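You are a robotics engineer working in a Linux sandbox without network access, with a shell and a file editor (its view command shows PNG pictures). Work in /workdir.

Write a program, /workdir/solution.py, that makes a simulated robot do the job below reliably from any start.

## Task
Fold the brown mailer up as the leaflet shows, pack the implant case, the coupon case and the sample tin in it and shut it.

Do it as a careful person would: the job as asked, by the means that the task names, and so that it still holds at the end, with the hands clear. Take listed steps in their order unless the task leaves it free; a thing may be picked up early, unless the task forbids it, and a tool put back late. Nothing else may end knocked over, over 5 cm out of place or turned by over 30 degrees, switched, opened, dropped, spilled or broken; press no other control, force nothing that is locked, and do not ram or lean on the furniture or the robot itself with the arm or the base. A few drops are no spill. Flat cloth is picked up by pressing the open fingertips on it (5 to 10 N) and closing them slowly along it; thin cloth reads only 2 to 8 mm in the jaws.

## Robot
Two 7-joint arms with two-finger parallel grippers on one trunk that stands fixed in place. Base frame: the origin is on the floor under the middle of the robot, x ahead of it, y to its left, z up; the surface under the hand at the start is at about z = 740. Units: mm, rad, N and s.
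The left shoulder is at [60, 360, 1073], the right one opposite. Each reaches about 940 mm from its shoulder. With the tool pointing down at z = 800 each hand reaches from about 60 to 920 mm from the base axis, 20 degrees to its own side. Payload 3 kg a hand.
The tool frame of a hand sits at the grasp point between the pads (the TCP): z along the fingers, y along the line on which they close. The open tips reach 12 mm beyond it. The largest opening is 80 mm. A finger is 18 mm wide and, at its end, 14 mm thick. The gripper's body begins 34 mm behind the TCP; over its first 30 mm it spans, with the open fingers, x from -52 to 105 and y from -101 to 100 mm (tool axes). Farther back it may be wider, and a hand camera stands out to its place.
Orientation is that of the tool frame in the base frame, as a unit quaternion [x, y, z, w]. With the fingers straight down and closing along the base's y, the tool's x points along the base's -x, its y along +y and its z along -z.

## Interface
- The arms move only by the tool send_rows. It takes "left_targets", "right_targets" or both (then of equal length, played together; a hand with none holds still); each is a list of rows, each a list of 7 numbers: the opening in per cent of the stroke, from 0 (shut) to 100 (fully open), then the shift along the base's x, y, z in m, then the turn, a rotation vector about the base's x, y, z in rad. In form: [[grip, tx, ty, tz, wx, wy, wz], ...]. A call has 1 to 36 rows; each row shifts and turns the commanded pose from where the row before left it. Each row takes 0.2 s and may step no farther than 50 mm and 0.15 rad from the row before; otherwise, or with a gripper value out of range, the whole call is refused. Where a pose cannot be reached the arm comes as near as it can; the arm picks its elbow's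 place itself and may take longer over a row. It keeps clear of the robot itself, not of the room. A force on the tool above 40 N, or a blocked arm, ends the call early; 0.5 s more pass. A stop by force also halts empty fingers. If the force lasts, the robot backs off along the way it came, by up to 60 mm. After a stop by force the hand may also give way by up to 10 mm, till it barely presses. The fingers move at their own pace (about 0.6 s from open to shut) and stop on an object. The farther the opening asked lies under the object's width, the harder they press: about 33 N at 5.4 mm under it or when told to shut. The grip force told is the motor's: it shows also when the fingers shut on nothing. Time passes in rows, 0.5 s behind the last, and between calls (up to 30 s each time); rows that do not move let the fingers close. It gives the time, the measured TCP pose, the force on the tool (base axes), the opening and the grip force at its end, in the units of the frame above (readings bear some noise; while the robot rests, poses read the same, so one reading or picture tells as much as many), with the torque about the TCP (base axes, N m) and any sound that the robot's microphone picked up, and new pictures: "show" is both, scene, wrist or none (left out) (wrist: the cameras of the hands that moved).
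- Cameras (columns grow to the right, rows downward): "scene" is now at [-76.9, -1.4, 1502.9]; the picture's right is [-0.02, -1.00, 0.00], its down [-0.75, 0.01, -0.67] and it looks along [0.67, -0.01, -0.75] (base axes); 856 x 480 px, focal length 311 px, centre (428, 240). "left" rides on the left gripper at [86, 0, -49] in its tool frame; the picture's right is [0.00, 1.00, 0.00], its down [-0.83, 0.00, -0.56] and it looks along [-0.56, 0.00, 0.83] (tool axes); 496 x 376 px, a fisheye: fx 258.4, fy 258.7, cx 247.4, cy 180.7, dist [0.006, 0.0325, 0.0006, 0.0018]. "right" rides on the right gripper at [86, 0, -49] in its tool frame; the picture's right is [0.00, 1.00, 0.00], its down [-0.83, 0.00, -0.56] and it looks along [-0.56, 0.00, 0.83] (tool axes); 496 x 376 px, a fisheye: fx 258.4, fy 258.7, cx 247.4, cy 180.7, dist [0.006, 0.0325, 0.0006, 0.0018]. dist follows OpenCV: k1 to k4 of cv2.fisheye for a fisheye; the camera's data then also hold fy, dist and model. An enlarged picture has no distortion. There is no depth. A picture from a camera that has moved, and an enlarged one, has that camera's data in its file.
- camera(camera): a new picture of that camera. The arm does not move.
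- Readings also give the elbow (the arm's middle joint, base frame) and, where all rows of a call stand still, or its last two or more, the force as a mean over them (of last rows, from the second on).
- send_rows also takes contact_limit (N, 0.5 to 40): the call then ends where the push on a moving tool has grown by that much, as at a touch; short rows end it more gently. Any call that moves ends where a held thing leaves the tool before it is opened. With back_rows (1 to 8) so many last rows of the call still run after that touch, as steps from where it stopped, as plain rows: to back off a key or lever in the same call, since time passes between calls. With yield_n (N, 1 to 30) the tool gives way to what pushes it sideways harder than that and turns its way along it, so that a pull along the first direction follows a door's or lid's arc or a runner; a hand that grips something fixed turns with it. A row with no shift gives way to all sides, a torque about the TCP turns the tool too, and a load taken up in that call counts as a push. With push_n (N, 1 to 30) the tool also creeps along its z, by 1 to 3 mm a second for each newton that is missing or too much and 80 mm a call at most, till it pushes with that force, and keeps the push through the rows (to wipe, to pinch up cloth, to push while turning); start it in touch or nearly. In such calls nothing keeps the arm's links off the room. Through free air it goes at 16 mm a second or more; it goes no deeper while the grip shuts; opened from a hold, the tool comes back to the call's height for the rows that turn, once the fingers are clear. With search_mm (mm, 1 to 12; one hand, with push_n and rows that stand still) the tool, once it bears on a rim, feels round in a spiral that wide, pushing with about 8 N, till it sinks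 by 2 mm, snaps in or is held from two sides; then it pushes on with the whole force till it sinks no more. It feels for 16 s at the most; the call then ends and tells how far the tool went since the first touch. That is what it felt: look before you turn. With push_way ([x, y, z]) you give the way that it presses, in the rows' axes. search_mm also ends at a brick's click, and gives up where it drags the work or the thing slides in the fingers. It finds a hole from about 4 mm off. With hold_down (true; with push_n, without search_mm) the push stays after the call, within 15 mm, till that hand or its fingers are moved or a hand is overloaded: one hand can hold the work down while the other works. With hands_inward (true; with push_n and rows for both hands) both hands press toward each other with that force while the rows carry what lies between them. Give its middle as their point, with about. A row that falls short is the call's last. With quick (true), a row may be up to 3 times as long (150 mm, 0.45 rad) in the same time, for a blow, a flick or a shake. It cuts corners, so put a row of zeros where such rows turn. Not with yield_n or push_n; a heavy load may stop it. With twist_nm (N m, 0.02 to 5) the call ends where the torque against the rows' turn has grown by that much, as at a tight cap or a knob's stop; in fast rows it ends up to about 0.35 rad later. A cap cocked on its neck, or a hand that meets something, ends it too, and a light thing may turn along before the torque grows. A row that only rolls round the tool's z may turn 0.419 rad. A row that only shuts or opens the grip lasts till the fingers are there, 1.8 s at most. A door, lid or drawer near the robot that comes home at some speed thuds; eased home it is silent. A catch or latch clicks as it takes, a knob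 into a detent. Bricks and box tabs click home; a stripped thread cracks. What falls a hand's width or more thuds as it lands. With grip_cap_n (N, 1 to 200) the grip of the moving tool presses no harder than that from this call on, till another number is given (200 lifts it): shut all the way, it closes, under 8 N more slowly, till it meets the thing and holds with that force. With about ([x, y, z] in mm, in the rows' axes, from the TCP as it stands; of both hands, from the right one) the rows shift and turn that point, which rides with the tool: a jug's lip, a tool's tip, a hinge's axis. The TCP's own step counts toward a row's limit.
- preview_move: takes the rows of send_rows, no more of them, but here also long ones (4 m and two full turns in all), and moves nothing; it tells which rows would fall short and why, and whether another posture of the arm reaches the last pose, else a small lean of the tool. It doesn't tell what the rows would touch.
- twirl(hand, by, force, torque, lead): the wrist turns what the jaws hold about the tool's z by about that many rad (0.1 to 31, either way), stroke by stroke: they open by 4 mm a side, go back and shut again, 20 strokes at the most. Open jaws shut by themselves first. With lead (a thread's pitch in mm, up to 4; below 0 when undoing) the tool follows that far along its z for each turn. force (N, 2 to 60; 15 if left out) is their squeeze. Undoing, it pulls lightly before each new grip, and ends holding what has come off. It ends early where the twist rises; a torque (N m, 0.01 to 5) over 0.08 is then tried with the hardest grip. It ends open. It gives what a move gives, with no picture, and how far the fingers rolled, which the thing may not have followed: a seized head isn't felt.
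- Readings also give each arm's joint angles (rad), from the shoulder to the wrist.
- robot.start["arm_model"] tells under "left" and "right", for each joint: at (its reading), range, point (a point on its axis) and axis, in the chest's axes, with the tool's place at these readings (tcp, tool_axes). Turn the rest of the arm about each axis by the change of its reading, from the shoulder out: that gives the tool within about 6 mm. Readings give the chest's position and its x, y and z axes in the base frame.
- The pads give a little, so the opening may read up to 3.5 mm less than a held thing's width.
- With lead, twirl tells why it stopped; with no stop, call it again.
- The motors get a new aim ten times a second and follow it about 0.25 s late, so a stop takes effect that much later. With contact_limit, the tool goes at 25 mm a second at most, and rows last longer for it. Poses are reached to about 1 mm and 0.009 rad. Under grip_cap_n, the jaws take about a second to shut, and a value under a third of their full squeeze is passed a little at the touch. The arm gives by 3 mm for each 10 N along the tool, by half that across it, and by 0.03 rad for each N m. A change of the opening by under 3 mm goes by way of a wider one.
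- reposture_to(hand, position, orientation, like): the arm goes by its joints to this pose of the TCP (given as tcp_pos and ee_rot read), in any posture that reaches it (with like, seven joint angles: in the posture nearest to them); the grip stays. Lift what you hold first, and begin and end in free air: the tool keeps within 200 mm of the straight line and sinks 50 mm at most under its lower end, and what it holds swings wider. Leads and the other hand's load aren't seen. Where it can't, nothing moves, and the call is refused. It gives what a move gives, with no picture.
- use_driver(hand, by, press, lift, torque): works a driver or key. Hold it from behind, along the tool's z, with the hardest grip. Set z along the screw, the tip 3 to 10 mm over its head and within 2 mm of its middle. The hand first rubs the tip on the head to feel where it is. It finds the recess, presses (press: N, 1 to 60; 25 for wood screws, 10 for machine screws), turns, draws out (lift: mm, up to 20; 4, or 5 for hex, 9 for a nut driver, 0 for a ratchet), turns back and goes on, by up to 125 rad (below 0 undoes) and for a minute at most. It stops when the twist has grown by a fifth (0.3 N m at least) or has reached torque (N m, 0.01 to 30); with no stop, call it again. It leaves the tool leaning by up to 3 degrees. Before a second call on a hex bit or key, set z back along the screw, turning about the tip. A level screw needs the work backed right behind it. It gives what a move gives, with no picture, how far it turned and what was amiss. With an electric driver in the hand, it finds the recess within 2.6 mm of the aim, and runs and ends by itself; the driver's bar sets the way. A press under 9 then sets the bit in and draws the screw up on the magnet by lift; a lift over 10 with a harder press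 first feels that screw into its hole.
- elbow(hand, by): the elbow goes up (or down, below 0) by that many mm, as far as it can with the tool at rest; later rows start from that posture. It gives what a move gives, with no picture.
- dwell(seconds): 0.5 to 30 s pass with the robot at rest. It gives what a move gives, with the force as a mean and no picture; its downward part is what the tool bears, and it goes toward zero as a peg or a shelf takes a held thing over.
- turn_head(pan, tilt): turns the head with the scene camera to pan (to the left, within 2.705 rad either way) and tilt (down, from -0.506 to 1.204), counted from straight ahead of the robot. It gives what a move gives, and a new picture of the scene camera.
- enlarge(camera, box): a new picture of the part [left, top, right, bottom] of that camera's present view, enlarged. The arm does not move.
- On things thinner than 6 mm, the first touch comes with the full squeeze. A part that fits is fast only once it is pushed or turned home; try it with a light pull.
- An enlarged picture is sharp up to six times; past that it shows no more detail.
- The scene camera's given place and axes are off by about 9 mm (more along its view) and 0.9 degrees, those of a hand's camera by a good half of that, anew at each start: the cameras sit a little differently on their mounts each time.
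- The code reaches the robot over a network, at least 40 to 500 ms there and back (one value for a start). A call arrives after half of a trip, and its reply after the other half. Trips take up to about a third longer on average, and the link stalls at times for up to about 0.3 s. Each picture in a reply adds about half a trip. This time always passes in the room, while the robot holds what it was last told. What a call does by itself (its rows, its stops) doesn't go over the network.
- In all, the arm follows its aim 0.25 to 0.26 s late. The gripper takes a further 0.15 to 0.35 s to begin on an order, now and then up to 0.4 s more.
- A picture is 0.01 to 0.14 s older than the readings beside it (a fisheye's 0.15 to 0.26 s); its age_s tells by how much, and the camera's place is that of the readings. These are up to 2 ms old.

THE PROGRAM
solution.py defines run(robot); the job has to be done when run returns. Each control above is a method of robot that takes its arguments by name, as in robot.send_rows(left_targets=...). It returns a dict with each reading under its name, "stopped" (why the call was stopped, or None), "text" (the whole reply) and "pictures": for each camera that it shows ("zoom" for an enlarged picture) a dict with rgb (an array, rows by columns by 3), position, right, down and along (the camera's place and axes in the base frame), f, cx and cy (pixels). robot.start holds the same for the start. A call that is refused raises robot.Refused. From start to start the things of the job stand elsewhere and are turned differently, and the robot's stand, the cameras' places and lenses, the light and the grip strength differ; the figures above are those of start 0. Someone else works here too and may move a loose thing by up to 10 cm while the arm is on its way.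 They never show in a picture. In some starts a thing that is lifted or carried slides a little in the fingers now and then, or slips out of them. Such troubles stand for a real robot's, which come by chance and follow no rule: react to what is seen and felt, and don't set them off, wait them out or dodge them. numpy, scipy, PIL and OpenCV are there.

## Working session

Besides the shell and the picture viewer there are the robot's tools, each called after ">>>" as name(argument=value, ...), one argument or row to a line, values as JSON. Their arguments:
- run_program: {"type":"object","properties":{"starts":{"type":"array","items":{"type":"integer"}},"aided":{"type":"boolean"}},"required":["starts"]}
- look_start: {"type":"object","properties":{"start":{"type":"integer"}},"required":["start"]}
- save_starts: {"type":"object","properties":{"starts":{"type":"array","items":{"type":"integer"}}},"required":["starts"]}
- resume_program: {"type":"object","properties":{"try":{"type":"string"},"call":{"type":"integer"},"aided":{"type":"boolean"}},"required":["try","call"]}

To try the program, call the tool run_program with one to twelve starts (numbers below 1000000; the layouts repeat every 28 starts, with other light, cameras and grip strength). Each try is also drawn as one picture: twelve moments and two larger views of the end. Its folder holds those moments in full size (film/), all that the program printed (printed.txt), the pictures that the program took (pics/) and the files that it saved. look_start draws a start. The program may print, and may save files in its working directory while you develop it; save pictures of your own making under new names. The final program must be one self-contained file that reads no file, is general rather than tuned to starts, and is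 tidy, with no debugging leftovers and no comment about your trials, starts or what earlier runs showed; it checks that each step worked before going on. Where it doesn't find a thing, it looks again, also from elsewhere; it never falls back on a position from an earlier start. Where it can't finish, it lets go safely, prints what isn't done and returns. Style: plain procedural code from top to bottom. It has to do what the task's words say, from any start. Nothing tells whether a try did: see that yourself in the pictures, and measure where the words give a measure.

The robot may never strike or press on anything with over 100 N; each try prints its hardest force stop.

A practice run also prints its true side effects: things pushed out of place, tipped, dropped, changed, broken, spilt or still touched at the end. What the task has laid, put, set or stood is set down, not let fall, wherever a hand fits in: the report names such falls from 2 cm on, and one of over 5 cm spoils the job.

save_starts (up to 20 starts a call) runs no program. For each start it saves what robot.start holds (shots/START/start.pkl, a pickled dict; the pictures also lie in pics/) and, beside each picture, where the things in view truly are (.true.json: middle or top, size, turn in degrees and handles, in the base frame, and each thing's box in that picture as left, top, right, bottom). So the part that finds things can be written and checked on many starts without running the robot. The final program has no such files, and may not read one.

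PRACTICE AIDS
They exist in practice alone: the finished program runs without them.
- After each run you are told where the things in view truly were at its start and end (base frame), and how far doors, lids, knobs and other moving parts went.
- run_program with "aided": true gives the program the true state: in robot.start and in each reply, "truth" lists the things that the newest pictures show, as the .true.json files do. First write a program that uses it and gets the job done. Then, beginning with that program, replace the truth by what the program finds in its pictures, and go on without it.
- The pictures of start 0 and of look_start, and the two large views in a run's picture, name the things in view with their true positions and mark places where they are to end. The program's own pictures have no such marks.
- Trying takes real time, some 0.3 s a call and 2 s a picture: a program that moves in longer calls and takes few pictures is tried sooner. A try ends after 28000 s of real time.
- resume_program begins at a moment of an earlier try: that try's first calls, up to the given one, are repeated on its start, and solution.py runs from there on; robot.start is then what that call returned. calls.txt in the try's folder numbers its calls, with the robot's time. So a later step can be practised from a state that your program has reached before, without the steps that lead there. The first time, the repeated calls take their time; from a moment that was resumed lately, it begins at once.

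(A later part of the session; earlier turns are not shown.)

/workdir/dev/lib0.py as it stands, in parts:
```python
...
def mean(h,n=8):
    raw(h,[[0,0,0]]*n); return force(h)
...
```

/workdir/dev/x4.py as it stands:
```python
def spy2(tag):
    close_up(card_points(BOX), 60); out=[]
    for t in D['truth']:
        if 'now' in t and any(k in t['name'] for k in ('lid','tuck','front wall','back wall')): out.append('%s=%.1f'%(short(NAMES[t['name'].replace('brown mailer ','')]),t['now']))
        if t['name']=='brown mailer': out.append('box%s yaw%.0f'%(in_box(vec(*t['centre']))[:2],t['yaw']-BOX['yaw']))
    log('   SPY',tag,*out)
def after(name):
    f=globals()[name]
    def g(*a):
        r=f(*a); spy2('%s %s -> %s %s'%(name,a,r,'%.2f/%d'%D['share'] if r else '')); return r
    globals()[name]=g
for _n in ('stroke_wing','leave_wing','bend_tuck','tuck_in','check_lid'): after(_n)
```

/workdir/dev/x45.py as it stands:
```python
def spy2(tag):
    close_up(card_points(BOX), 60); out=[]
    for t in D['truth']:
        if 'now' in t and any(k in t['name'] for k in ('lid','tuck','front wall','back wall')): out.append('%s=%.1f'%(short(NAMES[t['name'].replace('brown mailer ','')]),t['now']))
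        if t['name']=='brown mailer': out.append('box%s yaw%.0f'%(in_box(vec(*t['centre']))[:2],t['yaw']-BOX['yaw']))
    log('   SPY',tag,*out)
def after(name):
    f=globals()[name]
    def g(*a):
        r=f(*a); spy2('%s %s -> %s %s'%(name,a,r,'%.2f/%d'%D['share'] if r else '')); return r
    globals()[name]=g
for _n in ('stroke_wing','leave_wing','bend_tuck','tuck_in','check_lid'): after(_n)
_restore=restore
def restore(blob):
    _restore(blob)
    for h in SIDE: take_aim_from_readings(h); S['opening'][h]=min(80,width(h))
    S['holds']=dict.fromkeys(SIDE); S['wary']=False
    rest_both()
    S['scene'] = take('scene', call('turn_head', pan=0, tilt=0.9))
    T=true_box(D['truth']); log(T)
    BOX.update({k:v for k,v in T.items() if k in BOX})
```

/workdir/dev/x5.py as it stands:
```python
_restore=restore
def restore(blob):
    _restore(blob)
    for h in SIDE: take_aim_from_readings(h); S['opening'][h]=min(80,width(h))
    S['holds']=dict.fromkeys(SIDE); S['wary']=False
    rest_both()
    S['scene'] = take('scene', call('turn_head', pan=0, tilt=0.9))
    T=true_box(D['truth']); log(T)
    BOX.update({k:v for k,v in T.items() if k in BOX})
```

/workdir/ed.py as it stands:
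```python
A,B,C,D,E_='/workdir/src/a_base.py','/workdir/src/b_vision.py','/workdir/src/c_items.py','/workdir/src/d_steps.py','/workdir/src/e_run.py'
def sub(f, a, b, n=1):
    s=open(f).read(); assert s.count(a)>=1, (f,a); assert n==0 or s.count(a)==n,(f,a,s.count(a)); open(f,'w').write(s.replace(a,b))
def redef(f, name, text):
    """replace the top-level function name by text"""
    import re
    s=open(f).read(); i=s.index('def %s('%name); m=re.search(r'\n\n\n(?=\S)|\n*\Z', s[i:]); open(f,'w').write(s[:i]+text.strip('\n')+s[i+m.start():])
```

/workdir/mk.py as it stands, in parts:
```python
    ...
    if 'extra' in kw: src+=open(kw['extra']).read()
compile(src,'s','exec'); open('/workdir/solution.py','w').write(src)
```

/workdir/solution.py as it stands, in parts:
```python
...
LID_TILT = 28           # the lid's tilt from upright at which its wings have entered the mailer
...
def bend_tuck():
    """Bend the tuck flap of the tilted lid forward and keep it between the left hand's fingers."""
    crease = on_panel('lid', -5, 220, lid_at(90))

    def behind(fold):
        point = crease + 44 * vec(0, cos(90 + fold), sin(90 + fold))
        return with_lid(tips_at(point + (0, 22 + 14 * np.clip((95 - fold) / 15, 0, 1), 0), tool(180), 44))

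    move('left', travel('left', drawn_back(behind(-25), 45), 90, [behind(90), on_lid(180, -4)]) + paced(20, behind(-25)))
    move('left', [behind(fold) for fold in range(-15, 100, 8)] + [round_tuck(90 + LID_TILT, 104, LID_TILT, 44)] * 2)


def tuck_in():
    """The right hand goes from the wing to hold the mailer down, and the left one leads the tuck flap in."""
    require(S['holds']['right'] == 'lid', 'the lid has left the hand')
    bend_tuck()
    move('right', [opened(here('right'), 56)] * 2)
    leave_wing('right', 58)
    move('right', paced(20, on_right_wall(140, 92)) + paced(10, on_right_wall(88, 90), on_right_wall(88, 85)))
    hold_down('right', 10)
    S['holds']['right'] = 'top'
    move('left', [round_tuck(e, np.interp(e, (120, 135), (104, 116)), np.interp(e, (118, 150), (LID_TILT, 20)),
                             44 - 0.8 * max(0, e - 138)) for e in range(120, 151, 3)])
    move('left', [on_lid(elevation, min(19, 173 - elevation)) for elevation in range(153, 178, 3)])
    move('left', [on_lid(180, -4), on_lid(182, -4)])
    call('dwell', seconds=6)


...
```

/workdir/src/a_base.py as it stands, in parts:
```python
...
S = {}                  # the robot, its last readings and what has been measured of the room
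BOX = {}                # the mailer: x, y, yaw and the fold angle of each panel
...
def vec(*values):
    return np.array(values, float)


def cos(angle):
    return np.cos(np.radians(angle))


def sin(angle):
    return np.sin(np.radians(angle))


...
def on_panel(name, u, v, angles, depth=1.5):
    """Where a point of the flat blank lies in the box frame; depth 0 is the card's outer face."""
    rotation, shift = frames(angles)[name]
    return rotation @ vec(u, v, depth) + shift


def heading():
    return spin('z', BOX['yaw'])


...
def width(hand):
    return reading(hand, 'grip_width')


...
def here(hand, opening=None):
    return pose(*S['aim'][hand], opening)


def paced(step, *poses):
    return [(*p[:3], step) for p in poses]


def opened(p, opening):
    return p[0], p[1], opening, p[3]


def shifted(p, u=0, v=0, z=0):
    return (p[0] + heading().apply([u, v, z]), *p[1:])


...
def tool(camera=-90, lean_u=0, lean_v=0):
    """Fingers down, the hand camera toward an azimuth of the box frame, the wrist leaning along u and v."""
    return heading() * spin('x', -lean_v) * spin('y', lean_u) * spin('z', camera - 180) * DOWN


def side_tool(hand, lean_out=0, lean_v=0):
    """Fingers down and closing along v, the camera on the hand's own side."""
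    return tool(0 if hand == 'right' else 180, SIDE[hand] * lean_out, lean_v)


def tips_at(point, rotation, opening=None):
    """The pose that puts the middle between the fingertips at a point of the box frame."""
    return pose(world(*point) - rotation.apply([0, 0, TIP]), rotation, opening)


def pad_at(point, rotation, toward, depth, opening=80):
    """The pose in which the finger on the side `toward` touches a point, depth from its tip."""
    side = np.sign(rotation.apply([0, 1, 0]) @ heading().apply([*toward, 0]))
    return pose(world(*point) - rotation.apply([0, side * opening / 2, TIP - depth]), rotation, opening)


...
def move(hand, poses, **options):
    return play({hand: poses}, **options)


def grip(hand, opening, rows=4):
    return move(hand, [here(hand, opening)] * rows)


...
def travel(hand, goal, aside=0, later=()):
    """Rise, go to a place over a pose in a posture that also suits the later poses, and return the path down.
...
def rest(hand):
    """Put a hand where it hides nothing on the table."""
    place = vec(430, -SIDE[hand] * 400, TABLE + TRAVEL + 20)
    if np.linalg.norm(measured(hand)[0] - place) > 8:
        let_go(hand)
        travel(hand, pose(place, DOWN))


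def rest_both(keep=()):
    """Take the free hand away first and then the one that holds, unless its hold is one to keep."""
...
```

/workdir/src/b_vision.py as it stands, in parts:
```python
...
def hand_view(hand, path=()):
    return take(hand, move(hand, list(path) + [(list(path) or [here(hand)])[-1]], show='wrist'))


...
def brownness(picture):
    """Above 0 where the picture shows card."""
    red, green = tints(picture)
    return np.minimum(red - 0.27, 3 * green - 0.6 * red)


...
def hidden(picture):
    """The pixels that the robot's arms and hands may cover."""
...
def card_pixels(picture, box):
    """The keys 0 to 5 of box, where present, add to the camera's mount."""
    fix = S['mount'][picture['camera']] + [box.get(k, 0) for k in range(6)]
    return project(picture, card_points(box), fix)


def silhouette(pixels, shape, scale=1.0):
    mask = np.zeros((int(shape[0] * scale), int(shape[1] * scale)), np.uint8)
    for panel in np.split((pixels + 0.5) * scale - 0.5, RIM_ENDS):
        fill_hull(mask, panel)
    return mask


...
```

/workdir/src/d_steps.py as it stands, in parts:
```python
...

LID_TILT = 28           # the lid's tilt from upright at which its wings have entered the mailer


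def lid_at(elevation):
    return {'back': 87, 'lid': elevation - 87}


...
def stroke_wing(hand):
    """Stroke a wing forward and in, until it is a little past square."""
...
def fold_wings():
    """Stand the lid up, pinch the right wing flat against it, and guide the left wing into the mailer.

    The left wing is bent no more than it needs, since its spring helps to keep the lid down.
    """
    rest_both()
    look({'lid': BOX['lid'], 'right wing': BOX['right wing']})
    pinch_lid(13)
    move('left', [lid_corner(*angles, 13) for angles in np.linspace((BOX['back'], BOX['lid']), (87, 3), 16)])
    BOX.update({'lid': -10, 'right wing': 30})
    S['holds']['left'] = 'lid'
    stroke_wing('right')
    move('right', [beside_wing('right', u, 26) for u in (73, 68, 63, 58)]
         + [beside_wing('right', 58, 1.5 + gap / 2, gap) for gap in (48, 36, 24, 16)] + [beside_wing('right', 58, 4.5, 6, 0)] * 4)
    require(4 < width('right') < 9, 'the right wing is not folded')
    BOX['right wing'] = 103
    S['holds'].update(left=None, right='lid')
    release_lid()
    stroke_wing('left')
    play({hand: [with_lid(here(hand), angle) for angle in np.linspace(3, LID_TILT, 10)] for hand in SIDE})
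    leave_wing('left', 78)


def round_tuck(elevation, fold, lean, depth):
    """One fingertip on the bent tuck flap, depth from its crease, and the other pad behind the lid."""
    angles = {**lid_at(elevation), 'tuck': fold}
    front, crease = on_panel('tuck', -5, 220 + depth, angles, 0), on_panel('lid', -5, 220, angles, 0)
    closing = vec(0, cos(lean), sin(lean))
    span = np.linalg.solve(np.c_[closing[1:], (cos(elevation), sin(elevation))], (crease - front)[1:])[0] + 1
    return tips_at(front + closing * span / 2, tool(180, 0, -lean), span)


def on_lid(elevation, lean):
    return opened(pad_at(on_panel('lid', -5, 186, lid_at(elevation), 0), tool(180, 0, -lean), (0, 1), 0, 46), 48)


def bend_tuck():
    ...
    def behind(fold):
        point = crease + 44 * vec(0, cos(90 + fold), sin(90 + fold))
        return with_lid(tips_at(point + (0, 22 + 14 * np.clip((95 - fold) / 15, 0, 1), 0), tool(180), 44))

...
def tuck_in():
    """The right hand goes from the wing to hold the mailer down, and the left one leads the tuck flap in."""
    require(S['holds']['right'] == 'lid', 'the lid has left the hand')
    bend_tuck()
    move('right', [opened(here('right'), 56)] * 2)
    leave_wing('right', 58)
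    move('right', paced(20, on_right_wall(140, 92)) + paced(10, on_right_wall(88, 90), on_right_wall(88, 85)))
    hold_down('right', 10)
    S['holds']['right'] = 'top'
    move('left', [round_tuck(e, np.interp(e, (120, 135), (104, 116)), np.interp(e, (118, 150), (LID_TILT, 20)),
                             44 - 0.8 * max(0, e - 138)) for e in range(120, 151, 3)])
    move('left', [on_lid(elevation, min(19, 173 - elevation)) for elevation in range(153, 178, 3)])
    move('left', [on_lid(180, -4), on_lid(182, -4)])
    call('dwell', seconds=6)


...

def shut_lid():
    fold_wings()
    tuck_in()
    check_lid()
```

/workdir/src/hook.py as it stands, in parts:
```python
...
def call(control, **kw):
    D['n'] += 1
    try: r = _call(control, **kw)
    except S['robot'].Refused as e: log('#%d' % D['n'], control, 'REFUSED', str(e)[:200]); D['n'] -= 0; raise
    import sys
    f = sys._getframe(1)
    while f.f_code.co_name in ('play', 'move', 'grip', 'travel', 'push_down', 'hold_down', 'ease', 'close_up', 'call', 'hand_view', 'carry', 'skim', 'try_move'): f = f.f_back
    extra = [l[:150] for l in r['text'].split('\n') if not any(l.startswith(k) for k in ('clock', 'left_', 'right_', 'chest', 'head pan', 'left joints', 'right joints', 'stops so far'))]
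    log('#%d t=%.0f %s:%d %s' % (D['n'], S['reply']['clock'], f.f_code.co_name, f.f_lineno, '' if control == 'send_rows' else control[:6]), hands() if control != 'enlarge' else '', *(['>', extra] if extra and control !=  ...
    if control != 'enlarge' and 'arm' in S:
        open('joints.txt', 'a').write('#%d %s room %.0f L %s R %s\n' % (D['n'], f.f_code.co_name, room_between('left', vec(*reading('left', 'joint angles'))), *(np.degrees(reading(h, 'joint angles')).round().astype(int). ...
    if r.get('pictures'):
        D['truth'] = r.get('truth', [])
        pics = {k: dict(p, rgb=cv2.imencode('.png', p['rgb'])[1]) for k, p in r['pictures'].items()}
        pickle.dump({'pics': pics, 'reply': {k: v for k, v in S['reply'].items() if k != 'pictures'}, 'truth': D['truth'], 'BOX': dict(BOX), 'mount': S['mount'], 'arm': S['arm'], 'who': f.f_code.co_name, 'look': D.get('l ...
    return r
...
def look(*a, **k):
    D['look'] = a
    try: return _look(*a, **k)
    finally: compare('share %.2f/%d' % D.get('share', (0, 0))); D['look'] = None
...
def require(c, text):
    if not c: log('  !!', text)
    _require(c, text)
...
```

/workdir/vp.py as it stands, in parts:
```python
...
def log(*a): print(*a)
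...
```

```bash
cd /workdir; W=210 ./lg 103 21 | grep -v 'enlarg'; ls runs/103_start13/pics | grep png | tail -4
```

```text
== step 21 shut the lid call 347 real 486
 share 0.82/338 at 497 6 -91 err u0.2 v0 yaw-0.1 eFL=90/90 eBL=89/90 oL=90/90 tL=87/87 iL=92/92 eFR=89/89 wR=-0/-5 oR=90/90 tR=85/85 iR=94/94
#350 send:332 |l [-68.6 139.2 114. ] F[-0.3 -0.6 0.1] w79.8 |r [407.2 -60.2 247.5] F[-0.1 -0. 0.2] w60.5
#351 send:332 |l [-68.2 138.7 114.5] F[0.6 1.1 2.9] w2.7 |r [407.3 -60.2 247.5] F[0.2 -0.5 -0.7] w60.5
#352 send:332 |l [-66.8 56.1 161.3] F[2.9 -0.5 16.8] w2.6 |r [407.4 -60.5 247.6] F[-0.6 0.3 0.3] w60.5
#354 send:332 |l [-67.2 56.2 161.2] F[3.1 -1.1 16.6] w2.7 |r [120.6 117.9 130.1] F[0.5 -0.1 0.1] w56.1
#355 send:332 |l [-67.6 56.2 161.2] F[2.1 -0.2 16.1] w2.7 |r [78.3 56.7 130. ] F[2.3 1.1 -0.2] w56.1
 SPY stroke_wing ('right',) -> None box[0.2 -4. ] yaw-1 wR=109.7 wL=0.1 T=1.7 Lid=2.3 B=86.5
#357 send:332 |l [-67.9 56.6 161.1] F[1.6 1.2 15.7] w2.7 |r [58.2 53.2 130.8] F[-0.3 -1.6 -0.7] w5.5
#358 send:332 |l [-68.6 56.1 160.9] F[0.3 0.4 -0.1] w47.9 |r [58.2 54. 130.9] F[0.8 0.7 0.1] w5.4
#359 send:332 |l [-145.9 54.2 220.8] F[-0.5 -0.1 0.8] w47.9 |r [58.1 53.9 130.9] F[1.3 -0.8 0.1] w5.2
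#361 send:332 |l [-120.8 116.4 130.3] F[0.7 -0.2 1.1] w55.9 |r [58. 54. 130.9] F[-0.7 0.8 -0.1] w5.2
#362 send:332 |l [-77.6 58.3 129.2] F[-1.6 0.8 0.2] w55.6 |r [58.8 53.6 130.8] F[2.1 -0.8 0.2] w5.3
 SPY stroke_wing ('left',) -> None box[0.2 -1. ] yaw-1 wR=172 wL=103.5 Lid=3.9 T=1.1
#364 send:332 |l [-78.4 30. 124.3] F[-0.5 -0.2 -0.8] w56.1 |r [58.1 27.5 123.2] F[-0.4 0.8 3.9] w5.2
#365 send:332 |l [-189. 25.9 124.8] F[-0.6 0.2 0.2] w56.1 |r [57.8 27.4 123. ] F[-0.5 -0.4 4.2] w5.2
 SPY leave_wing ('left', 78) -> None box[0.1 2. ] yaw-2 wR=172 Lid=32.5 T=1.1 B=85.4 wL=86.4
#367 send:332 |l [-188.8 27.6 233.8] F[-1. 0.5 -0.8] w56.1 |r [58.1 27.4 123. ] F[-1.3 -0.5 3.3] w5.2
#369 send:332 |l [-6.9 37. 218.6] F[-0.2 0.9 -0.5] w43.9 |r [58.1 27.5 122.9] F[-1.6 -0.4 4.1] w5.2
#370 send:332 |l [-5. -5.3 140.4] F[-0.3 -0.7 2.7] w60 |r [58.3 27.1 122.4] F[1. -0.1 -0.2] w5.2
 SPY bend_tuck () -> None box[0.1 3. ] yaw-2 T=99.2 wR=172 Lid=33.8 wL=86.7 B=85.2
#372 send:332 |l [-4.9 -4.7 140.6] F[-0.3 -1.4 1.8] w46.2 |r [58.2 27.2 122.4] F[-0.7 0.3 -0.4] w56
#373 send:332 |l [-5.1 -4.6 140.6] F[-1.3 -1.3 3.1] w46 |r [170.8 27.4 120.7] F[0.6 0.1 0.2] w56
 SPY leave_wing ('right', 58) -> None box[0.1 4. ] yaw-2 T=97.5 Lid=35.2 wL=86.9 wR=103.4 F=85.9 B=85.3
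#375 send:332 |l [-4.8 -4.6 140.6] F[1.3 -0.7 2.5] w46 |r [87.9 -6.4 84.6] F[0.3 -0.6 0.1] w48.2
#376 send:332 |l [-4.9 -4.6 140.6] F[1. -1.1 2.5] w46 |r [88.3 -6.5 81.3] F[-0.3 -0.3 1.2] w48.2
#377 send:332 |l [-4.9 -4.6 140.6] F[0.3 -1.1 2.1] w46 |r [88.3 -6.4 81.2] F[0.1 0.1 3.3] w48.2
#378 send:332 |l [-4.9 -4.7 140.7] F[0.8 -1.5 2.4] w46 |r [87.7 -6.5 80.9] F[0.1 -1.1 9. ] w48.2
#379 send:332 |l [-6. -15.3 93.6] F[-0.5 -1.9 2.7] w44 |r [87.7 -6.4 80.9] F[1. -1.5 9.8] w48.2
#380 send:332 |l [-4.7 -33.6 77.4] F[-1.6 0.5 2.8] w47.9 |r [87.8 -6.4 80.9] F[0.6 -1. 9. ] w48.2
#381 send:332 |l [-4.5 -33.5 71.4] F[-0.6 0.4 3.7] w47.9 |r [87.7 -6.4 80.9] F[0.5 -0.7 9.6] w48.2
#382 tuck_in:1621 dwell |l [-4.5 -33.5 71.4] F[-0.8 0.6 3. ] w47.9 |r [87.7 -6.3 80.9] F[-0.5 -0.6 9.8] w48.2
 SPY tuck_in () -> None box[0.1 5. ] yaw-1 Lid=95.9 wR=103.3 T=83.1 F=82.9
#384 send:332 |l [-6. -34.5 83.1] F[-0.4 -0.7 -0.6] w47.9 |r [87.7 -6.3 80.9] F[1.4 -0.1 8.7] w48.2
#385 send:332 |l [-7.2 -35.7 225.1] F[-0.6 0.5 0.8] w47.9 |r [87.5 -6.3 80.8] F[0.2 0.2 8.7] w48.2
#387 send:332 |l [-392.6 -72.7 247.5] F[0.2 -0.3 -0.6] w47.9 |r [87.7 -6.3 81.2] F[0.4 0.3 0.6] w48.2
#388 send:332 |l [-392.5 -72.7 247.5] F[0.3 0. 0.2] w47.9 |r [87.3 -7.2 93.2] F[-0.1 0.1 0.9] w48.2
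#389 send:332 |l [-392.4 -72.6 247.5] F[-0. 0.1 0.8] w47.9 |r [87.4 -6.8 236.8] F[-0.3 0.1 0.3] w48.2
 share 0.98/219 at 502 6 -93 err u0.1 v0.2 yaw0.5 eFL=89/90 eBL=89/90 wL=89/90 oL=90/90 tL=87/87 iL=93/92 eFR=90/89 eBR=89/91 oR=90/90 tR=85/85 iR=95/94
#393 send:332 |l [-231.3 1.7 122.1] F[0.3 -0.8 -0.3] w80 |r [409.2 -53.6 247.6] F[-0.4 -1. 0.3] w48.2
#394 send:332 |l [-229.9 1.4 227.8] F[-0.4 1.3 -0.8] w80 |r [408.9 -53.5 247.6] F[-0.4 -0.1 -0.1] w48.2
 SPY check_lid () -> 172.76845597605603 0.66/250 box[0.1 0.2] yaw1 wL=89.1
446_zoom.png
455_zoom.png
457_left.png
460_zoom.png
```

View /workdir/runs/103_start13/film.png

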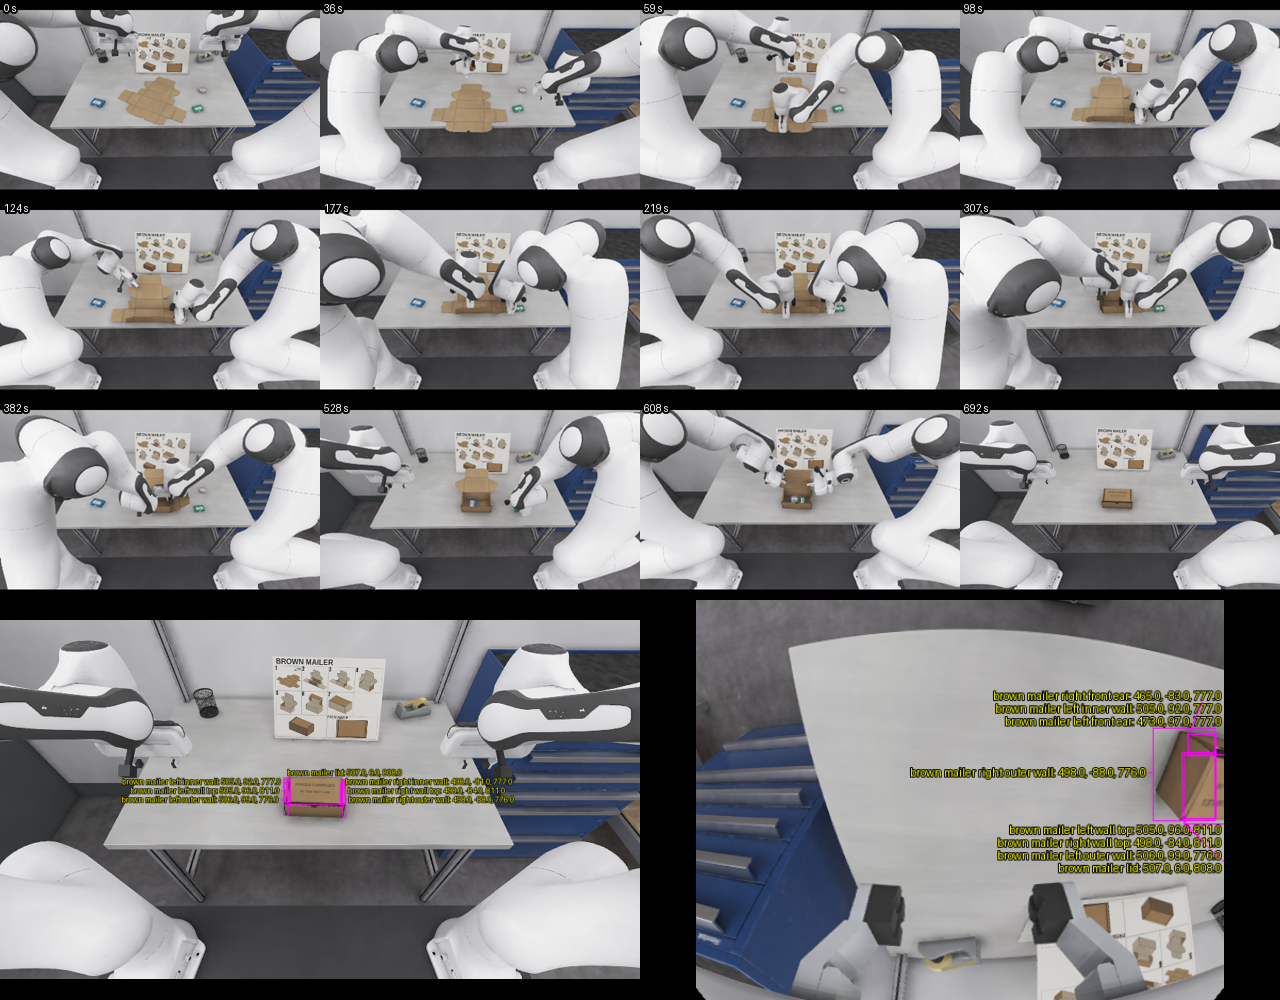

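```bash
cd /workdir; cat vp.py; python3 - <<'EOF'
import cv2,glob
a=cv2.imread('runs/103_start13/pics/457_left.png'); z=cv2.imread('runs/103_start13/pics/455_zoom.png')
fs=sorted(glob.glob('runs/101_start12/pics/*_left.png')); b=cv2.imread(fs[-1]); zs=sorted(glob.glob('runs/101_start12/pics/*_zoom.png')); z2=cv2.imread(zs[-3])
import numpy as np
h=376
r=lambda i:cv2.resize(i,(int(i.shape[1]*h/i.shape[0]),h))
cv2.imwrite('pics/m.png',np.vstack([np.hstack([a,r(z)]),np.hstack([b,r(z2)])]))
EOF
```

```text
"""helpers to load saved views offline"""
import sys,pickle,glob,importlib.util,cv2,numpy as np
src=''.join(open(f).read() for f in sorted(glob.glob('/workdir/src/[a-e]_*.py')))+open('/workdir/src/hook.py').read()
exec(compile(src,'sol','exec'),globals())
def log(*a): print(*a)
def load(f):
    v=pickle.load(open(f,'rb')); S.update(reply=v['reply'],mount=v['mount'],arm=v['arm'],edge=v.get('edge')); BOX.clear(); BOX.update(v['BOX']); D['truth']=v['truth']
    k=list(v['pics'])[0]; p=dict(v['pics'][k],camera='scene' if k=='zoom' else k); p['rgb']=cv2.imdecode(p['rgb'],1)
    return p,v
def views(run): return sorted(glob.glob(f'/workdir/runs/{run}*/view_*.pkl'))
def sheet(ims,cols,scale=1):
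    h=max(i.shape[0] for i in ims); w=max(i.shape[1] for i in ims); W=np.zeros((h*((len(ims)+cols-1)//cols),w*cols,3),np.uint8)
    for k,i in enumerate(ims): W[h*(k//cols):h*(k//cols)+i.shape[0],w*(k%cols):w*(k%cols)+i.shape[1]]=i
    cv2.imwrite('/workdir/pics/m.png',cv2.resize(W,None,fx=scale,fy=scale,interpolation=cv2.INTER_AREA)[...,::-1])
def overlay(p,box=None):
    im=p['rgb'].copy(); m=hidden(p); im[m]=im[m]*0.6
    for x,y in card_pixels(p,box or BOX):
        if 0<=x<im.shape[1]-1 and 0<=y<im.shape[0]-1: im[int(round(y)),int(round(x))]=(255,0,0)
    return im
```

View /workdir/pics/m.png

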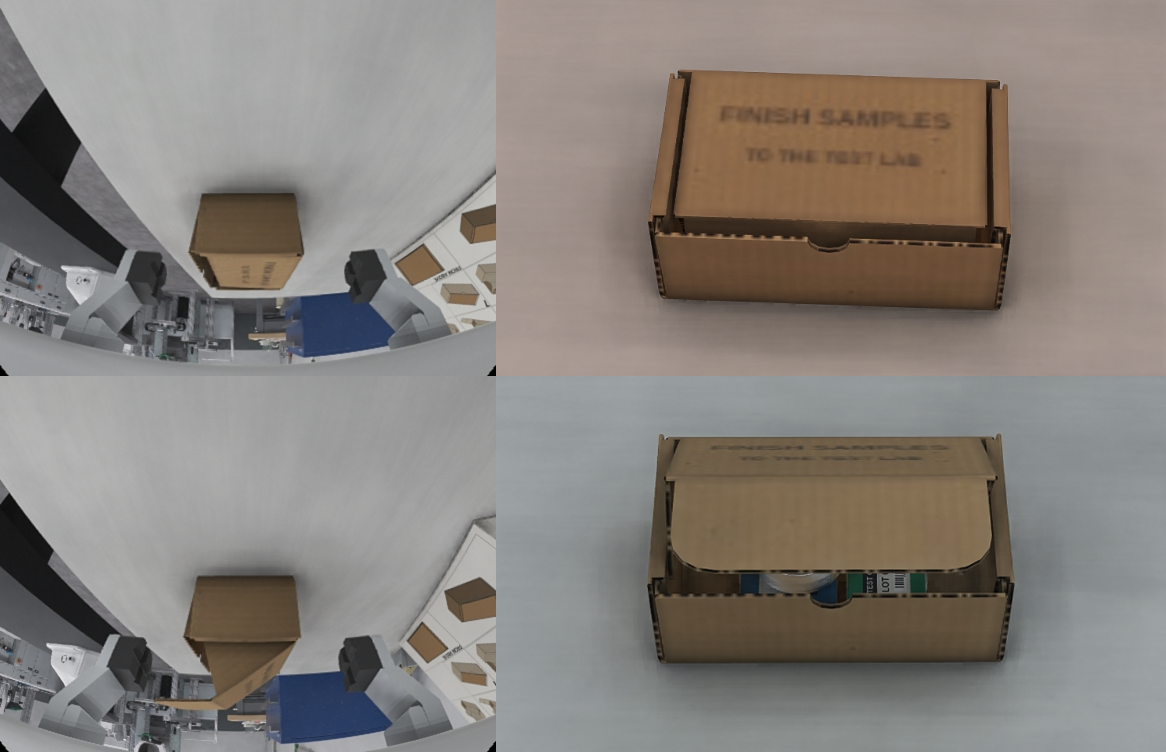

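```bash
cd /workdir; cat > /tmp/e.py <<'EOF'
exec(open('ed.py').read())
sub('/workdir/src/hook.py',"('play', 'move',","('send', 'play', 'move',")
sub(D,"""    move('left', [on_lid(180, -4), on_lid(182, -4)])
    call('dwell', seconds=6)
""","""    move('left', [on_lid(180, -4)] * 6)


def square_front_wall():
    \"\"\"The tuck flap has pushed the front wall outward on its way in; push it back.\"\"\"
    before = tips_at((-30, -88, 57), tool(180, 0, -20), 0)
    move('left', paced(5, shifted(here('left'), z=10)) + paced(15, shifted(before, z=45), before))
    move('left', paced(1.5, shifted(before, v=27)), contact_limit=4)
    move('left', paced(8, before))
""")
redef(D,'check_lid','''
def lid_is_down():
    """With the hands clear of it, look from the side for card where a lid that has sprung up would be."""
    rest_both()
    look({**lid_at(179), 'tuck': 87, 'left wing': 90})
    picture = hand_view('left', travel('left', tips_at((-230, 0, 105), side_tool('left', 20), 80)))
    covered, card = hidden(picture), brownness(picture) > 0
    rest('left')
    shut, ajar = (silhouette(card_pixels(picture, {**BOX, **lid_at(elevation)}), card.shape) for elevation in (172, 160))
    return card[(ajar > 0) & (cv2.dilate(shut, np.ones((3, 3), np.uint8)) == 0) & ~covered].mean() < 0.25
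''')
redef(D,'shut_lid','''
def shut_lid():
    fold_wings()
    tuck_in()
    square_front_wall()
    require(lid_is_down(), 'the lid has sprung up')
''')
sub(D,"""    require(S['holds']['right'] == 'lid', 'the lid has left the hand')
""","")
sub(D,"""    rest_both()
    look({'lid': BOX['lid'], 'right wing': BOX['right wing']})
""","""    require(BOX['left wing'] < 20, 'the wings are in the way of a new hold on the lid')
    rest_both()
    look({'lid': BOX['lid'], 'right wing': BOX['right wing']})
""")
sub(D,"""    stroke_wing('left')
""","""    BOX['left wing'] = 60
    stroke_wing('left')
""")
sub('dev/x4.py',"'tuck_in','check_lid'","'tuck_in','square_front_wall','lid_is_down'")
EOF
python3 - < /tmp/e.py; cat dev/x4.py dev/x5.py > dev/x45.py; ./mk resume 098_start13 21 extra=dev/x45.py
```

```text
098_start13 call 346 shut the lid
```

>>> resume_program(
  try="083_start13",
  call=359,
  aided=true,
)

```text
start 13: the program ran to its end; ended at 695 s after 55 calls; force stops 0; side effects: none; picture: runs/104_start13/film.png
truly, at the start (base frame, mm): brown mailer middle [507.0, 42.0, 741.0], turned -115.0 degrees; implant case middle [521.0, 401.0, 749.0], turned -108.0 degrees; brown mailer inside top [511.0, 40.0, 743.0], turned -115.0 degrees; coupon case middle [466.0, -266.0, 748.0], turned -75.0 degrees; sample tin middle [633.0, -331.0, 749.0], turned -96.0 degrees; brown mailer left wall top middle [577.0, 193.0, 741.0], turned to -0.0 degrees (shut 90.0, open 0.0); brown mailer left inner wall middle [592.0, 226.0, 741.0], turned to -0.0 degrees (shut 90.0, open 0.0); brown mailer left outer wall middle [561.0, 158.0, 741.0], turned to -0.0 degrees (shut 90.0, open 0.0); brown mailer left back ear middle [631.0, 109.0, 741.0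], turned to 0.0 degrees (shut 90.0, open 0.0); brown mailer left front ear middle [478.0, 180.0, 741.0], turned to -0.0 degrees (shut 90.0, open 0.0); brown mailer left lid wing middle [706.0, 68.0, 741.0], turned to 0.0 degrees (shut 90.0, open 0.0); brown mailer right lid wing middle [616.0, -127.0, 741.0], turned to 0.0 degrees (shut 90.0, open 0.0); brown mailer back wall middle [585.0, 6.0, 741.0], turned to -0.0 degrees (shut 90.0, open 0.0); brown mailer front wall middle [429.0, 78.0, 741.0], turned to 0.0 degrees (shut 90.0, open 0.0); brown mailer lid middle [662.0, -30.0, 741.0], turned to -0.0 degrees (shut 90.0, open 0.0); brown mailer right back ear middle [536.0, -96.0, 741.0], turned to 0.0 degrees (shut 90.0, open 0.0)
truly, at the end (base frame, mm): brown mailer middle [502.0, 6.0, 741.0], turned -93.0 degrees; brown mailer left wall top middle [506.0, 96.0, 811.0], turned to 87.0 degrees (shut 90.0, open 0.0); brown mailer right wall top middle [497.0, -84.0, 811.0], turned to 85.2 degrees (shut 90.0, open 0.0); brown mailer left front ear middle [474.0, 98.0, 777.0], turned to 89.4 degrees (shut 90.0, open 0.0); brown mailer left outer wall middle [506.0, 100.0, 776.0], turned to 89.5 degrees (shut 90.0, open 0.0); brown mailer left inner wall middle [506.0, 93.0, 777.0], turned to 92.4 degrees (shut 90.0, open 0.0); brown mailer left lid wing middle [514.0, 88.0, 786.0], turned to 89.1 degrees (shut 90.0, open 0.0); brown mailer right front ear middle [465.0, -82.0, 777.0], turned to 89.4 degrees (shut 90.0, open 0.0); brown mailer right outer wall middle [497.0, -87.0, 776.0], turned to 89.6 degrees (shut 90.0, open 0.0); brown mailer left back ear middle [538.0, 95.0, 776.0], turned to 89.4 degrees (shut 90.0, open 0.0); brown mailer right inner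 wall middle [498.0, -80.0, 777.0], turned to 94.2 degrees (shut 90.0, open 0.0); brown mailer right lid wing middle [506.0, -70.0, 786.0], turned to 103.2 degrees (shut 90.0, open 0.0); brown mailer lid middle [510.0, 6.0, 811.0], turned to 94.5 degrees (shut 90.0, open 0.0); brown mailer tuck flap middle [456.0, 9.0, 781.0], turned to 83.8 degrees (shut 90.0, open 0.0)
truly, parts that move: brown mailer left wall top turns from 90 (shut) to 0 (open) degrees: -0 at the start, -0 to 87.2 on the way, 87 at the end; brown mailer left inner wall turns from 90 (shut) to 0 (open) degrees: -0 at the start, -0 to 92.4 on the way, 92.4 at the end; brown mailer left outer wall turns from 90 (shut) to 0 (open) degrees: -0 at the start, -0 to 89.7 on the way, 89.5 at the end; brown mailer left back ear turns from 90 (shut) to 0 (open) degrees: 0 at the start, 0 to 89.4 on the way, 89.4 at the end; brown mailer left front ear turns from 90 (shut) to 0 (open) degrees: -0 at the start, -0 to 90.1 on the way, 89.4 at the end; brown mailer left lid wing turns from 90 (shut) to 0 (open) degrees: 0 at the start, -1 to 104.5 on the way, 89.1 at the end; brown mailer right lid wing turns from 90 (shut) to 0 (open) degrees: 0 at the start, 0 to 172 on the way, 103.2 at the end; brown mailer back wall turns from 90 (shut) to 0 (open) degrees: -0 at the start, -0 to 86.2 on the way, 84.7 at the end
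The mailer is folded, packed and shut.
```

```bash
cd /workdir; W=210 ./lg 104 21 | grep -v 'enlarg' | tail -22
```

```text
#369 bend_tuck:1606 |l [-7.6 37.5 218.5] F[0.6 -0.4 -0.2] w43.6 |r [58.3 27.3 122.9] F[1.7 -2.2 5.6] w5.1
#370 bend_tuck:1607 |l [-4.7 -4.2 140.6] F[0.4 2.2 4.2] w47.5 |r [58.4 27. 122.3] F[1.7 -2.3 1. ] w5.2
 SPY bend_tuck () -> None box[0.1 3. ] yaw-2 T=99.9 wR=172 Lid=34.2 wL=86.7 B=85.1
#372 tuck_in:1613 |l [-4.9 -5. 140. ] F[-0.9 -1. 3.3] w45.9 |r [57.7 27.2 122.1] F[0.5 -0.5 0.4] w56
#373 leave_wing:1557 |l [-4.7 -4.7 139.8] F[-0.8 -0.6 2.7] w45.7 |r [169.5 27.9 121.5] F[-0.4 -0.2 -0.5] w56
 SPY leave_wing ('right', 58) -> None box[0.1 4. ] yaw-2 T=98.3 Lid=35.5 wL=87 wR=103.4 F=85.9 B=85.1
#375 tuck_in:1615 |l [-4.7 -5.1 140.4] F[0. -1.7 2.3] w45.5 |r [87.3 -6.7 84.9] F[0.5 0.2 0.2] w48.3
#376 tuck_in:1616 |l [-4.7 -5.1 140.4] F[-0.2 -0.8 1.7] w45.5 |r [87.6 -7. 81.1] F[0. -0.3 1.1] w48.3
#377 tuck_in:1616 |l [-4.7 -5.1 140.4] F[-0.1 -2.2 1.7] w45.5 |r [87.6 -6.9 81. ] F[-0.6 0.3 2.7] w48.3
#378 tuck_in:1616 |l [-4.7 -5.2 140.4] F[0. -0.7 1.5] w45.5 |r [87.2 -6.8 80.8] F[0.7 0.1 11.4] w48.1
#379 tuck_in:1618 |l [-6.1 -14.4 97.8] F[-0.7 -2.8 2.6] w42.9 |r [87.3 -6.7 80.8] F[0.1 -0.1 10.7] w48.1 > ['stopped in row 11 (left hand): the held thing left the tool; the commanded pose is now the measured o
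#380 tuck_in:1618 |l [-5.5 -14.3 94.1] F[-0.4 -2.6 1.6] w58.3 |r [87.3 -6.7 80.8] F[1. 0.6 11.1] w48.1
#381 tuck_in:1620 |l [-4.5 -33.2 77.7] F[0.9 -0.1 3.4] w48.1 |r [87.4 -6.7 80.8] F[1. -0.4 10.5] w48.1
#382 tuck_in:1621 |l [-4.4 -33. 74.3] F[-0.3 0.8 2.2] w48.1 |r [87.3 -6.7 80.8] F[0.2 0.3 11.2] w48.1
 SPY tuck_in () -> None box[0.1 5. ] yaw-2 wR=103.2 T=83.6 Lid=94.6 F=82.9
#384 square_front_wall:1627 |l [-32.1 -89.2 58. ] F[0.3 -0.6 0.1] w0.3 |r [87.1 -6.7 80.7] F[1.7 -1.6 11. ] w48.1
#385 square_front_wall:1628 |l [-30.8 -67.1 57.6] F[0.1 -0.3 -0.5] w0.3 |r [87.1 -6.6 80.7] F[-0.3 -1.1 10.3] w48.1 > ["stopped in row 16 (left hand): the force on the tool changed by as much as was asked; the 
#386 square_front_wall:1629 |l [-30.6 -89.5 56.5] F[-0.5 -0.6 0. ] w0.3 |r [87.1 -6.6 80.7] F[0.5 -0.8 10.1] w48.1
 SPY square_front_wall () -> None box[0.1 5. ] yaw-2 wR=103.2 F=84 T=83.8 Lid=94.6
 share 0.97/222 at 502 7 -93 err u0.7 v0.2 yaw-0.1 eFL=89/90 eBL=89/90 wL=89/90 oL=90/90 tL=87/87 iL=92/92 eFR=89/89 eBR=89/91 oR=90/90 tR=85/85 iR=94/94
#397 lid_is_down:1636 |l [-231.1 -1.5 103.6] F[0.1 -0.9 0.5] w79.8 |r [409.9 -50.6 247.6] F[-0.7 -0.2 0.4] w48.3
 SPY lid_is_down () -> True 0.97/222 box[0.7 0.2] yaw-0 wL=89.1
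```

```bash
cd /workdir; cat > /tmp/e.py <<'EOF'
exec(open('ed.py').read())
sub(D,"""    move('left', paced(1.5, shifted(before, v=27)), contact_limit=4)
""","""    move('left', paced(4, shifted(before, v=12)))
    move('left', [here('left')] * 25, push_n=4, push_way=heading().apply([0, 1, 0]).tolist())
""")
sub(D,"return tips_at(front + closing * span / 2, tool(180, 0, -lean), span)","return opened(tips_at(front + closing * span / 2, tool(180, 0, -lean)), TUCK_SPAN)")
redef(D,'round_tuck','''
def round_tuck(elevation, fold, lean, depth):
    """One fingertip on the bent tuck flap, depth from its crease; the other one then bears on the lid."""
    front = on_panel('tuck', -5, 220 + depth, {**lid_at(elevation), 'tuck': fold}, 0)
    return pad_at(front, tool(180, 0, -lean), (0, -1), 0, TUCK_SPAN)
''')
sub(D,"return opened(pad_at(on_panel('lid', -5, 186, lid_at(elevation), 0), tool(180, 0, -lean), (0, 1), 0, 46), 48)","return pad_at(on_panel('lid', -5, 187, lid_at(elevation), 0), tool(180, 0, -lean), (0, 1), 0, TUCK_SPAN)")
sub(D,"tool(180), 44))","tool(180), TUCK_SPAN))")
sub(D,"have entered the mailer\n","have entered the mailer\nTUCK_SPAN = 45          # the opening that holds the tuck flap bent against the lid\n")
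EOF
python3 - < /tmp/e.py; cat >> dev/x45.py <<'EOF'
_sl=shut_lid
def shut_lid():
    _sl()
    for step in (1,2):
        for k in (1,2,3,4,5,6,8,10):
            out=[]
            for rep in range(3):
                grip('left',70,2); grip('left',50,3)
                p=here('left'); move('left',[opened(shifted(p,z=(i%2)*2+1),50-step*(i+1)) for i in range(k)])
                out.append(round(width('left')-(50-step*k),1)); move('left',[p])
            log('  GRIP',step,k,out)
EOF
./mk resume 098_start13 21 extra=dev/x45.py
python3 - <<'EOF'
exec(open('/workdir/vp.py').read())
BOX.update(x=500,y=0,yaw=-90)
for e in range(120,151,3):
    fold,lean,depth=np.interp(e,(120,135),(104,116)),np.interp(e,(118,150),(28,20)),44-0.8*max(0,e-138)
    angles={**lid_at(e),'tuck':fold}
    front, crease = on_panel('tuck', -5, 220 + depth, angles, 0), on_panel('lid', -5, 220, angles, 0)
    closing = vec(0, cos(lean), sin(lean))
    print(e,np.linalg.solve(np.c_[closing[1:], (cos(e), sin(e))], (crease - front)[1:]), on_panel('tuck',0,282,angles,0))
EOF
```

```text
098_start13 call 346 shut the lid
120 [44.6 11.1] [  0.  -40.3 114.6]
123 [44.4 15.8] [  0.  -40.6 107.8]
126 [44.3 20.5] [  0.  -40.3 101.1]
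129 [44.3 25.1] [  0.  -39.6  94.7]
132 [44.5 29.6] [  0.  -38.4  88.5]
135 [44.7 34.2] [  0.  -36.8  82.6]
138 [46.  37.4] [  0.  -37.4  77.8]
141 [45.1 38.6] [  0.  -37.6  72.9]
144 [44.3 39.7] [  0.  -37.6  68.1]
147 [43.7 40.6] [  0.  -37.4  63.2]
150 [43.2 41.5] [  0.  -36.9  58.4]
```

>>> resume_program(
  try="083_start13",
  call=359,
  aided=true,
)

```text
start 13: the program ran to its end; ended at 974 s after 247 calls; force stops 0; side effects: none; picture: runs/105_start13/film.png
truly, at the start (base frame, mm): brown mailer middle [507.0, 42.0, 741.0], turned -115.0 degrees; implant case middle [521.0, 401.0, 749.0], turned -108.0 degrees; brown mailer inside top [511.0, 40.0, 743.0], turned -115.0 degrees; coupon case middle [466.0, -266.0, 748.0], turned -75.0 degrees; sample tin middle [633.0, -331.0, 749.0], turned -96.0 degrees; brown mailer left wall top middle [577.0, 193.0, 741.0], turned to -0.0 degrees (shut 90.0, open 0.0); brown mailer left inner wall middle [592.0, 226.0, 741.0], turned to -0.0 degrees (shut 90.0, open 0.0); brown mailer left outer wall middle [561.0, 158.0, 741.0], turned to -0.0 degrees (shut 90.0, open 0.0); brown mailer left back ear middle [631.0, 109.0, 741.0], turned to 0.0 degrees (shut 90.0, open 0.0); brown mailer left front ear middle [478.0, 180.0, 741.0], turned to -0.0 degrees (shut 90.0, open 0.0); brown mailer left lid wing middle [706.0, 68.0, 741.0], turned to 0.0 degrees (shut 90.0, open 0.0); brown mailer right lid wing middle [616.0, -127.0, 741.0], turned to 0.0 degrees (shut 90.0, open 0.0); brown mailer back wall middle [585.0, 6.0, 741.0], turned to -0.0 degrees (shut 90.0, open 0.0); brown mailer front wall middle [429.0, 78.0, 741.0], turned to 0.0 degrees (shut 90.0, open 0.0); brown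 mailer lid middle [662.0, -30.0, 741.0], turned to -0.0 degrees (shut 90.0, open 0.0); brown mailer right back ear middle [536.0, -96.0, 741.0], turned to 0.0 degrees (shut 90.0, open 0.0)
truly, at the end (base frame, mm): brown mailer middle [504.0, 7.0, 741.0], turned -92.0 degrees; brown mailer left wall top middle [507.0, 97.0, 811.0], turned to 86.5 degrees (shut 90.0, open 0.0); brown mailer right wall top middle [502.0, -83.0, 811.0], turned to 85.0 degrees (shut 90.0, open 0.0); brown mailer left front ear middle [478.0, 98.0, 775.0], turned to 89.5 degrees (shut 90.0, open 0.0); brown mailer left outer wall middle [507.0, 100.0, 776.0], turned to 89.6 degrees (shut 90.0, open 0.0); brown mailer left inner wall middle [507.0, 93.0, 777.0], turned to 92.9 degrees (shut 90.0, open 0.0); brown mailer left lid wing middle [513.0, 89.0, 785.0], turned to 89.1 degrees (shut 90.0, open 0.0); brown mailer right outer wall middle [501.0, -87.0, 776.0], turned to 89.6 degrees (shut 90.0, open 0.0); brown mailer right front ear middle [473.0, -82.0, 775.0], turned to 89.6 degrees (shut 90.0, open 0.0); brown mailer right inner wall middle [502.0, -79.0, 777.0], turned to 94.4 degrees (shut 90.0, open 0.0); brown mailer right lid wing middle [509.0, -69.0, 786.0], turned to 103.2 degrees (shut 90.0, open 0.0); brown mailer lid middle [511.0, 7.0, 811.0], turned to 93.7 degrees (shut 90.0, open 0.0)
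truly, parts that move: brown mailer left wall top turns from 90 (shut) to 0 (open) degrees: -0 at the start, -0 to 87.2 on the way, 86.5 at the end; brown mailer left inner wall turns from 90 (shut) to 0 (open) degrees: -0 at the start, -0 to 92.9 on the way, 92.9 at the end; brown mailer left outer wall turns from 90 (shut) to 0 (open) degrees: -0 at the start, -0 to 89.7 on the way, 89.6 at the end; brown mailer left back ear turns from 90 (shut) to 0 (open) degrees: 0 at the start, 0 to 89.4 on the way, 89.4 at the end; brown mailer left front ear turns from 90 (shut) to 0 (open) degrees: -0 at the start, -0 to 90.1 on the way, 89.5 at the end; brown mailer left lid wing turns from 90 (shut) to 0 (open) degrees: 0 at the start, -1.3 to 102.9 on the way, 89.1 at the end; brown mailer right lid wing turns from 90 (shut) to 0 (open) degrees: 0 at the start, 0 to 172 on the way, 103.2 at the end; brown mailer back wall turns from 90 (shut) to 0 (open) degrees: -0 at the start, -0 to 86.4 on the way, 86 at the end
The mailer is folded, packed and shut.
```

```bash
cd /workdir; W=210 ./lg 105 21 | grep -e SPY -e GRIP -e tuck_in -e square | tail -34
```

```text
 SPY leave_wing ('left', 78) -> None box[-0.9 2. ] yaw-2 wR=172 Lid=32.9 T=1 B=84.9 wL=86.4
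 SPY bend_tuck () -> None box[1.1 1. ] yaw-2 T=96.9 wR=172 Lid=34.7 wL=86.7 B=84.5
#372 tuck_in:1611 |l [-5.3 -5.2 141.1] F[1.4 -1.7 2. ] w45.1 |r [57.8 27.4 122.1] F[-0.4 -0.3 -1. ] w55.7
 SPY leave_wing ('right', 58) -> None box[-1. 7.] yaw-1 T=92.5 Lid=38.1 wL=87.4 wR=103.4 F=85.9 B=84.5
#375 tuck_in:1613 |l [-5.5 -5.1 141.1] F[-0.1 -2.3 2.2] w45.1 |r [88.1 -8.3 85. ] F[-0. 0.7 -0.3] w47.9
#376 tuck_in:1614 |l [-5.5 -5.1 141. ] F[0.7 -2. 1.7] w45.1 |r [88.6 -8.7 81.1] F[0.2 0. 0.9] w47.9
#377 tuck_in:1614 |l [-5.5 -5.1 141. ] F[0.6 -1.6 2.5] w45.1 |r [88.5 -7.6 81. ] F[0.6 0.9 2.5] w47.9
#378 tuck_in:1614 |l [-5.5 -5.2 141.1] F[-0.5 -1.9 2. ] w45.1 |r [88.1 -7.7 80.8] F[-0.5 -0.7 10.5] w47.7
#379 tuck_in:1616 |l [-4.8 -13.3 93.8] F[0. -2.4 2.6] w45.3 |r [88.3 -7.6 80.8] F[0.6 -1.1 9.2] w47.7
#380 tuck_in:1618 |l [-4.7 -33.2 77.8] F[1.1 1.5 3.6] w45.1 |r [88.2 -7.5 80.9] F[0.7 -0.7 9.4] w47.7
#381 tuck_in:1619 |l [-4.9 -33.7 74.1] F[0.7 1.6 3.7] w45.1 |r [88.1 -7.5 80.9] F[0. 0. 10.2] w47.7
 SPY tuck_in () -> None box[-1. 7.] yaw-1 T=84.7 wR=103.3 Lid=93.7 F=82.8
#383 square_front_wall:1625 |l [-30.2 -87. 57. ] F[-0.3 0.3 0.9] w0 |r [88.1 -7.5 80.9] F[0.7 -0.3 9.5] w47.7
#384 square_front_wall:1626 |l [-30.3 -75.6 57.1] F[0.1 -0.2 -0.5] w0 |r [88.1 -7.5 80.9] F[0.1 -1.5 10.2] w47.7
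#385 square_front_wall:1627 |l [-30.2 -57.9 57. ] F[0.6 -1.1 -0.5] w0 |r [88.2 -7.4 80.9] F[0.8 -0.6 9.4] w47.7
#386 square_front_wall:1628 |l [-29.5 -88. 56.6] F[-0.3 -0.4 0.1] w0 |r [88.2 -7.4 80.9] F[-0.2 0.9 10. ] w47.7
 SPY square_front_wall () -> None box[-1. 7.] yaw-1 wR=103.3 F=89.8 T=85.5 Lid=93.7
 SPY lid_is_down () -> True 0.96/219 box[0.1 -0.3] yaw-0 wL=89.1
 GRIP 1 1 [0.8, 0.8, 1]
 GRIP 1 2 [-0.2, -0.2, -0.3]
 GRIP 1 3 [-0.2, -0.3, -0.2]
 GRIP 1 4 [-0.4, -0.2, -0.5]
 GRIP 1 5 [0.9, -0.5, -0.3]
 GRIP 1 6 [0.7, -0.2, -0.6]
 GRIP 1 8 [-0.3, -0.3, -0.5]
 GRIP 1 10 [-0.3, 0.7, -0.5]
 GRIP 2 1 [-0.4, -0.3, -0.1]
 GRIP 2 2 [-0.1, -0.4, -0.8]
 GRIP 2 3 [0.5, 0.5, 0.5]
 GRIP 2 4 [-0.5, -0.7, -0.7]
 GRIP 2 5 [0.2, 0.4, 0.3]
 GRIP 2 6 [0.3, -0.3, 0]
 GRIP 2 8 [-0.3, -0.4, -0.3]
 GRIP 2 10 [-0.6, -0.5, 0.4]
```

```bash
cd /workdir; cat > /tmp/e.py <<'EOF'
exec(open('ed.py').read())
redef(D,'round_tuck','''
def round_tuck(elevation, fold, lean):
    """One fingertip on the bent tuck flap and the other one on the lid."""
    depth = (TUCK_SPAN - 3) * sin(elevation - lean) / sin(fold)
    front = on_panel('tuck', -5, 220 + depth, {**lid_at(elevation), 'tuck': fold}, 0)
    return pad_at(front, tool(180, 0, -lean), (0, -1), 0, TUCK_SPAN)
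''')
sub(D,"""range(-15, 100, 8)] + [round_tuck(90 + LID_TILT, 104, LID_TILT, 44)] * 2)""","""range(-15, 100, 8)]
         + [round_tuck(90 + LID_TILT, fold, lean) for fold, lean in ((104, 27), (106, 22), (104, 16), (98, 12), (92, 10))])""")
sub(D,"""    move('left', [round_tuck(e, np.interp(e, (120, 135), (104, 116)), np.interp(e, (118, 150), (LID_TILT, 20)),
                             44 - 0.8 * max(0, e - 138)) for e in range(120, 151, 3)])
""","""    move('left', [round_tuck(elevation, np.interp(elevation, (118, 136), (96, 119)), np.interp(elevation, (118, 150), (10, 20)))
                  for elevation in range(120, 151, 3)])
""")
EOF
python3 - < /tmp/e.py; ./mk resume 098_start13 21 extra=dev/x45.py; python3 - <<'EOF'
s=open('/workdir/solution.py').read(); open('/workdir/solution.py','w').write(s[:s.index('_sl=shut_lid')])
EOF
cat dev/x4.py dev/x5.py > dev/x45.py
```

```text
098_start13 call 346 shut the lid
```

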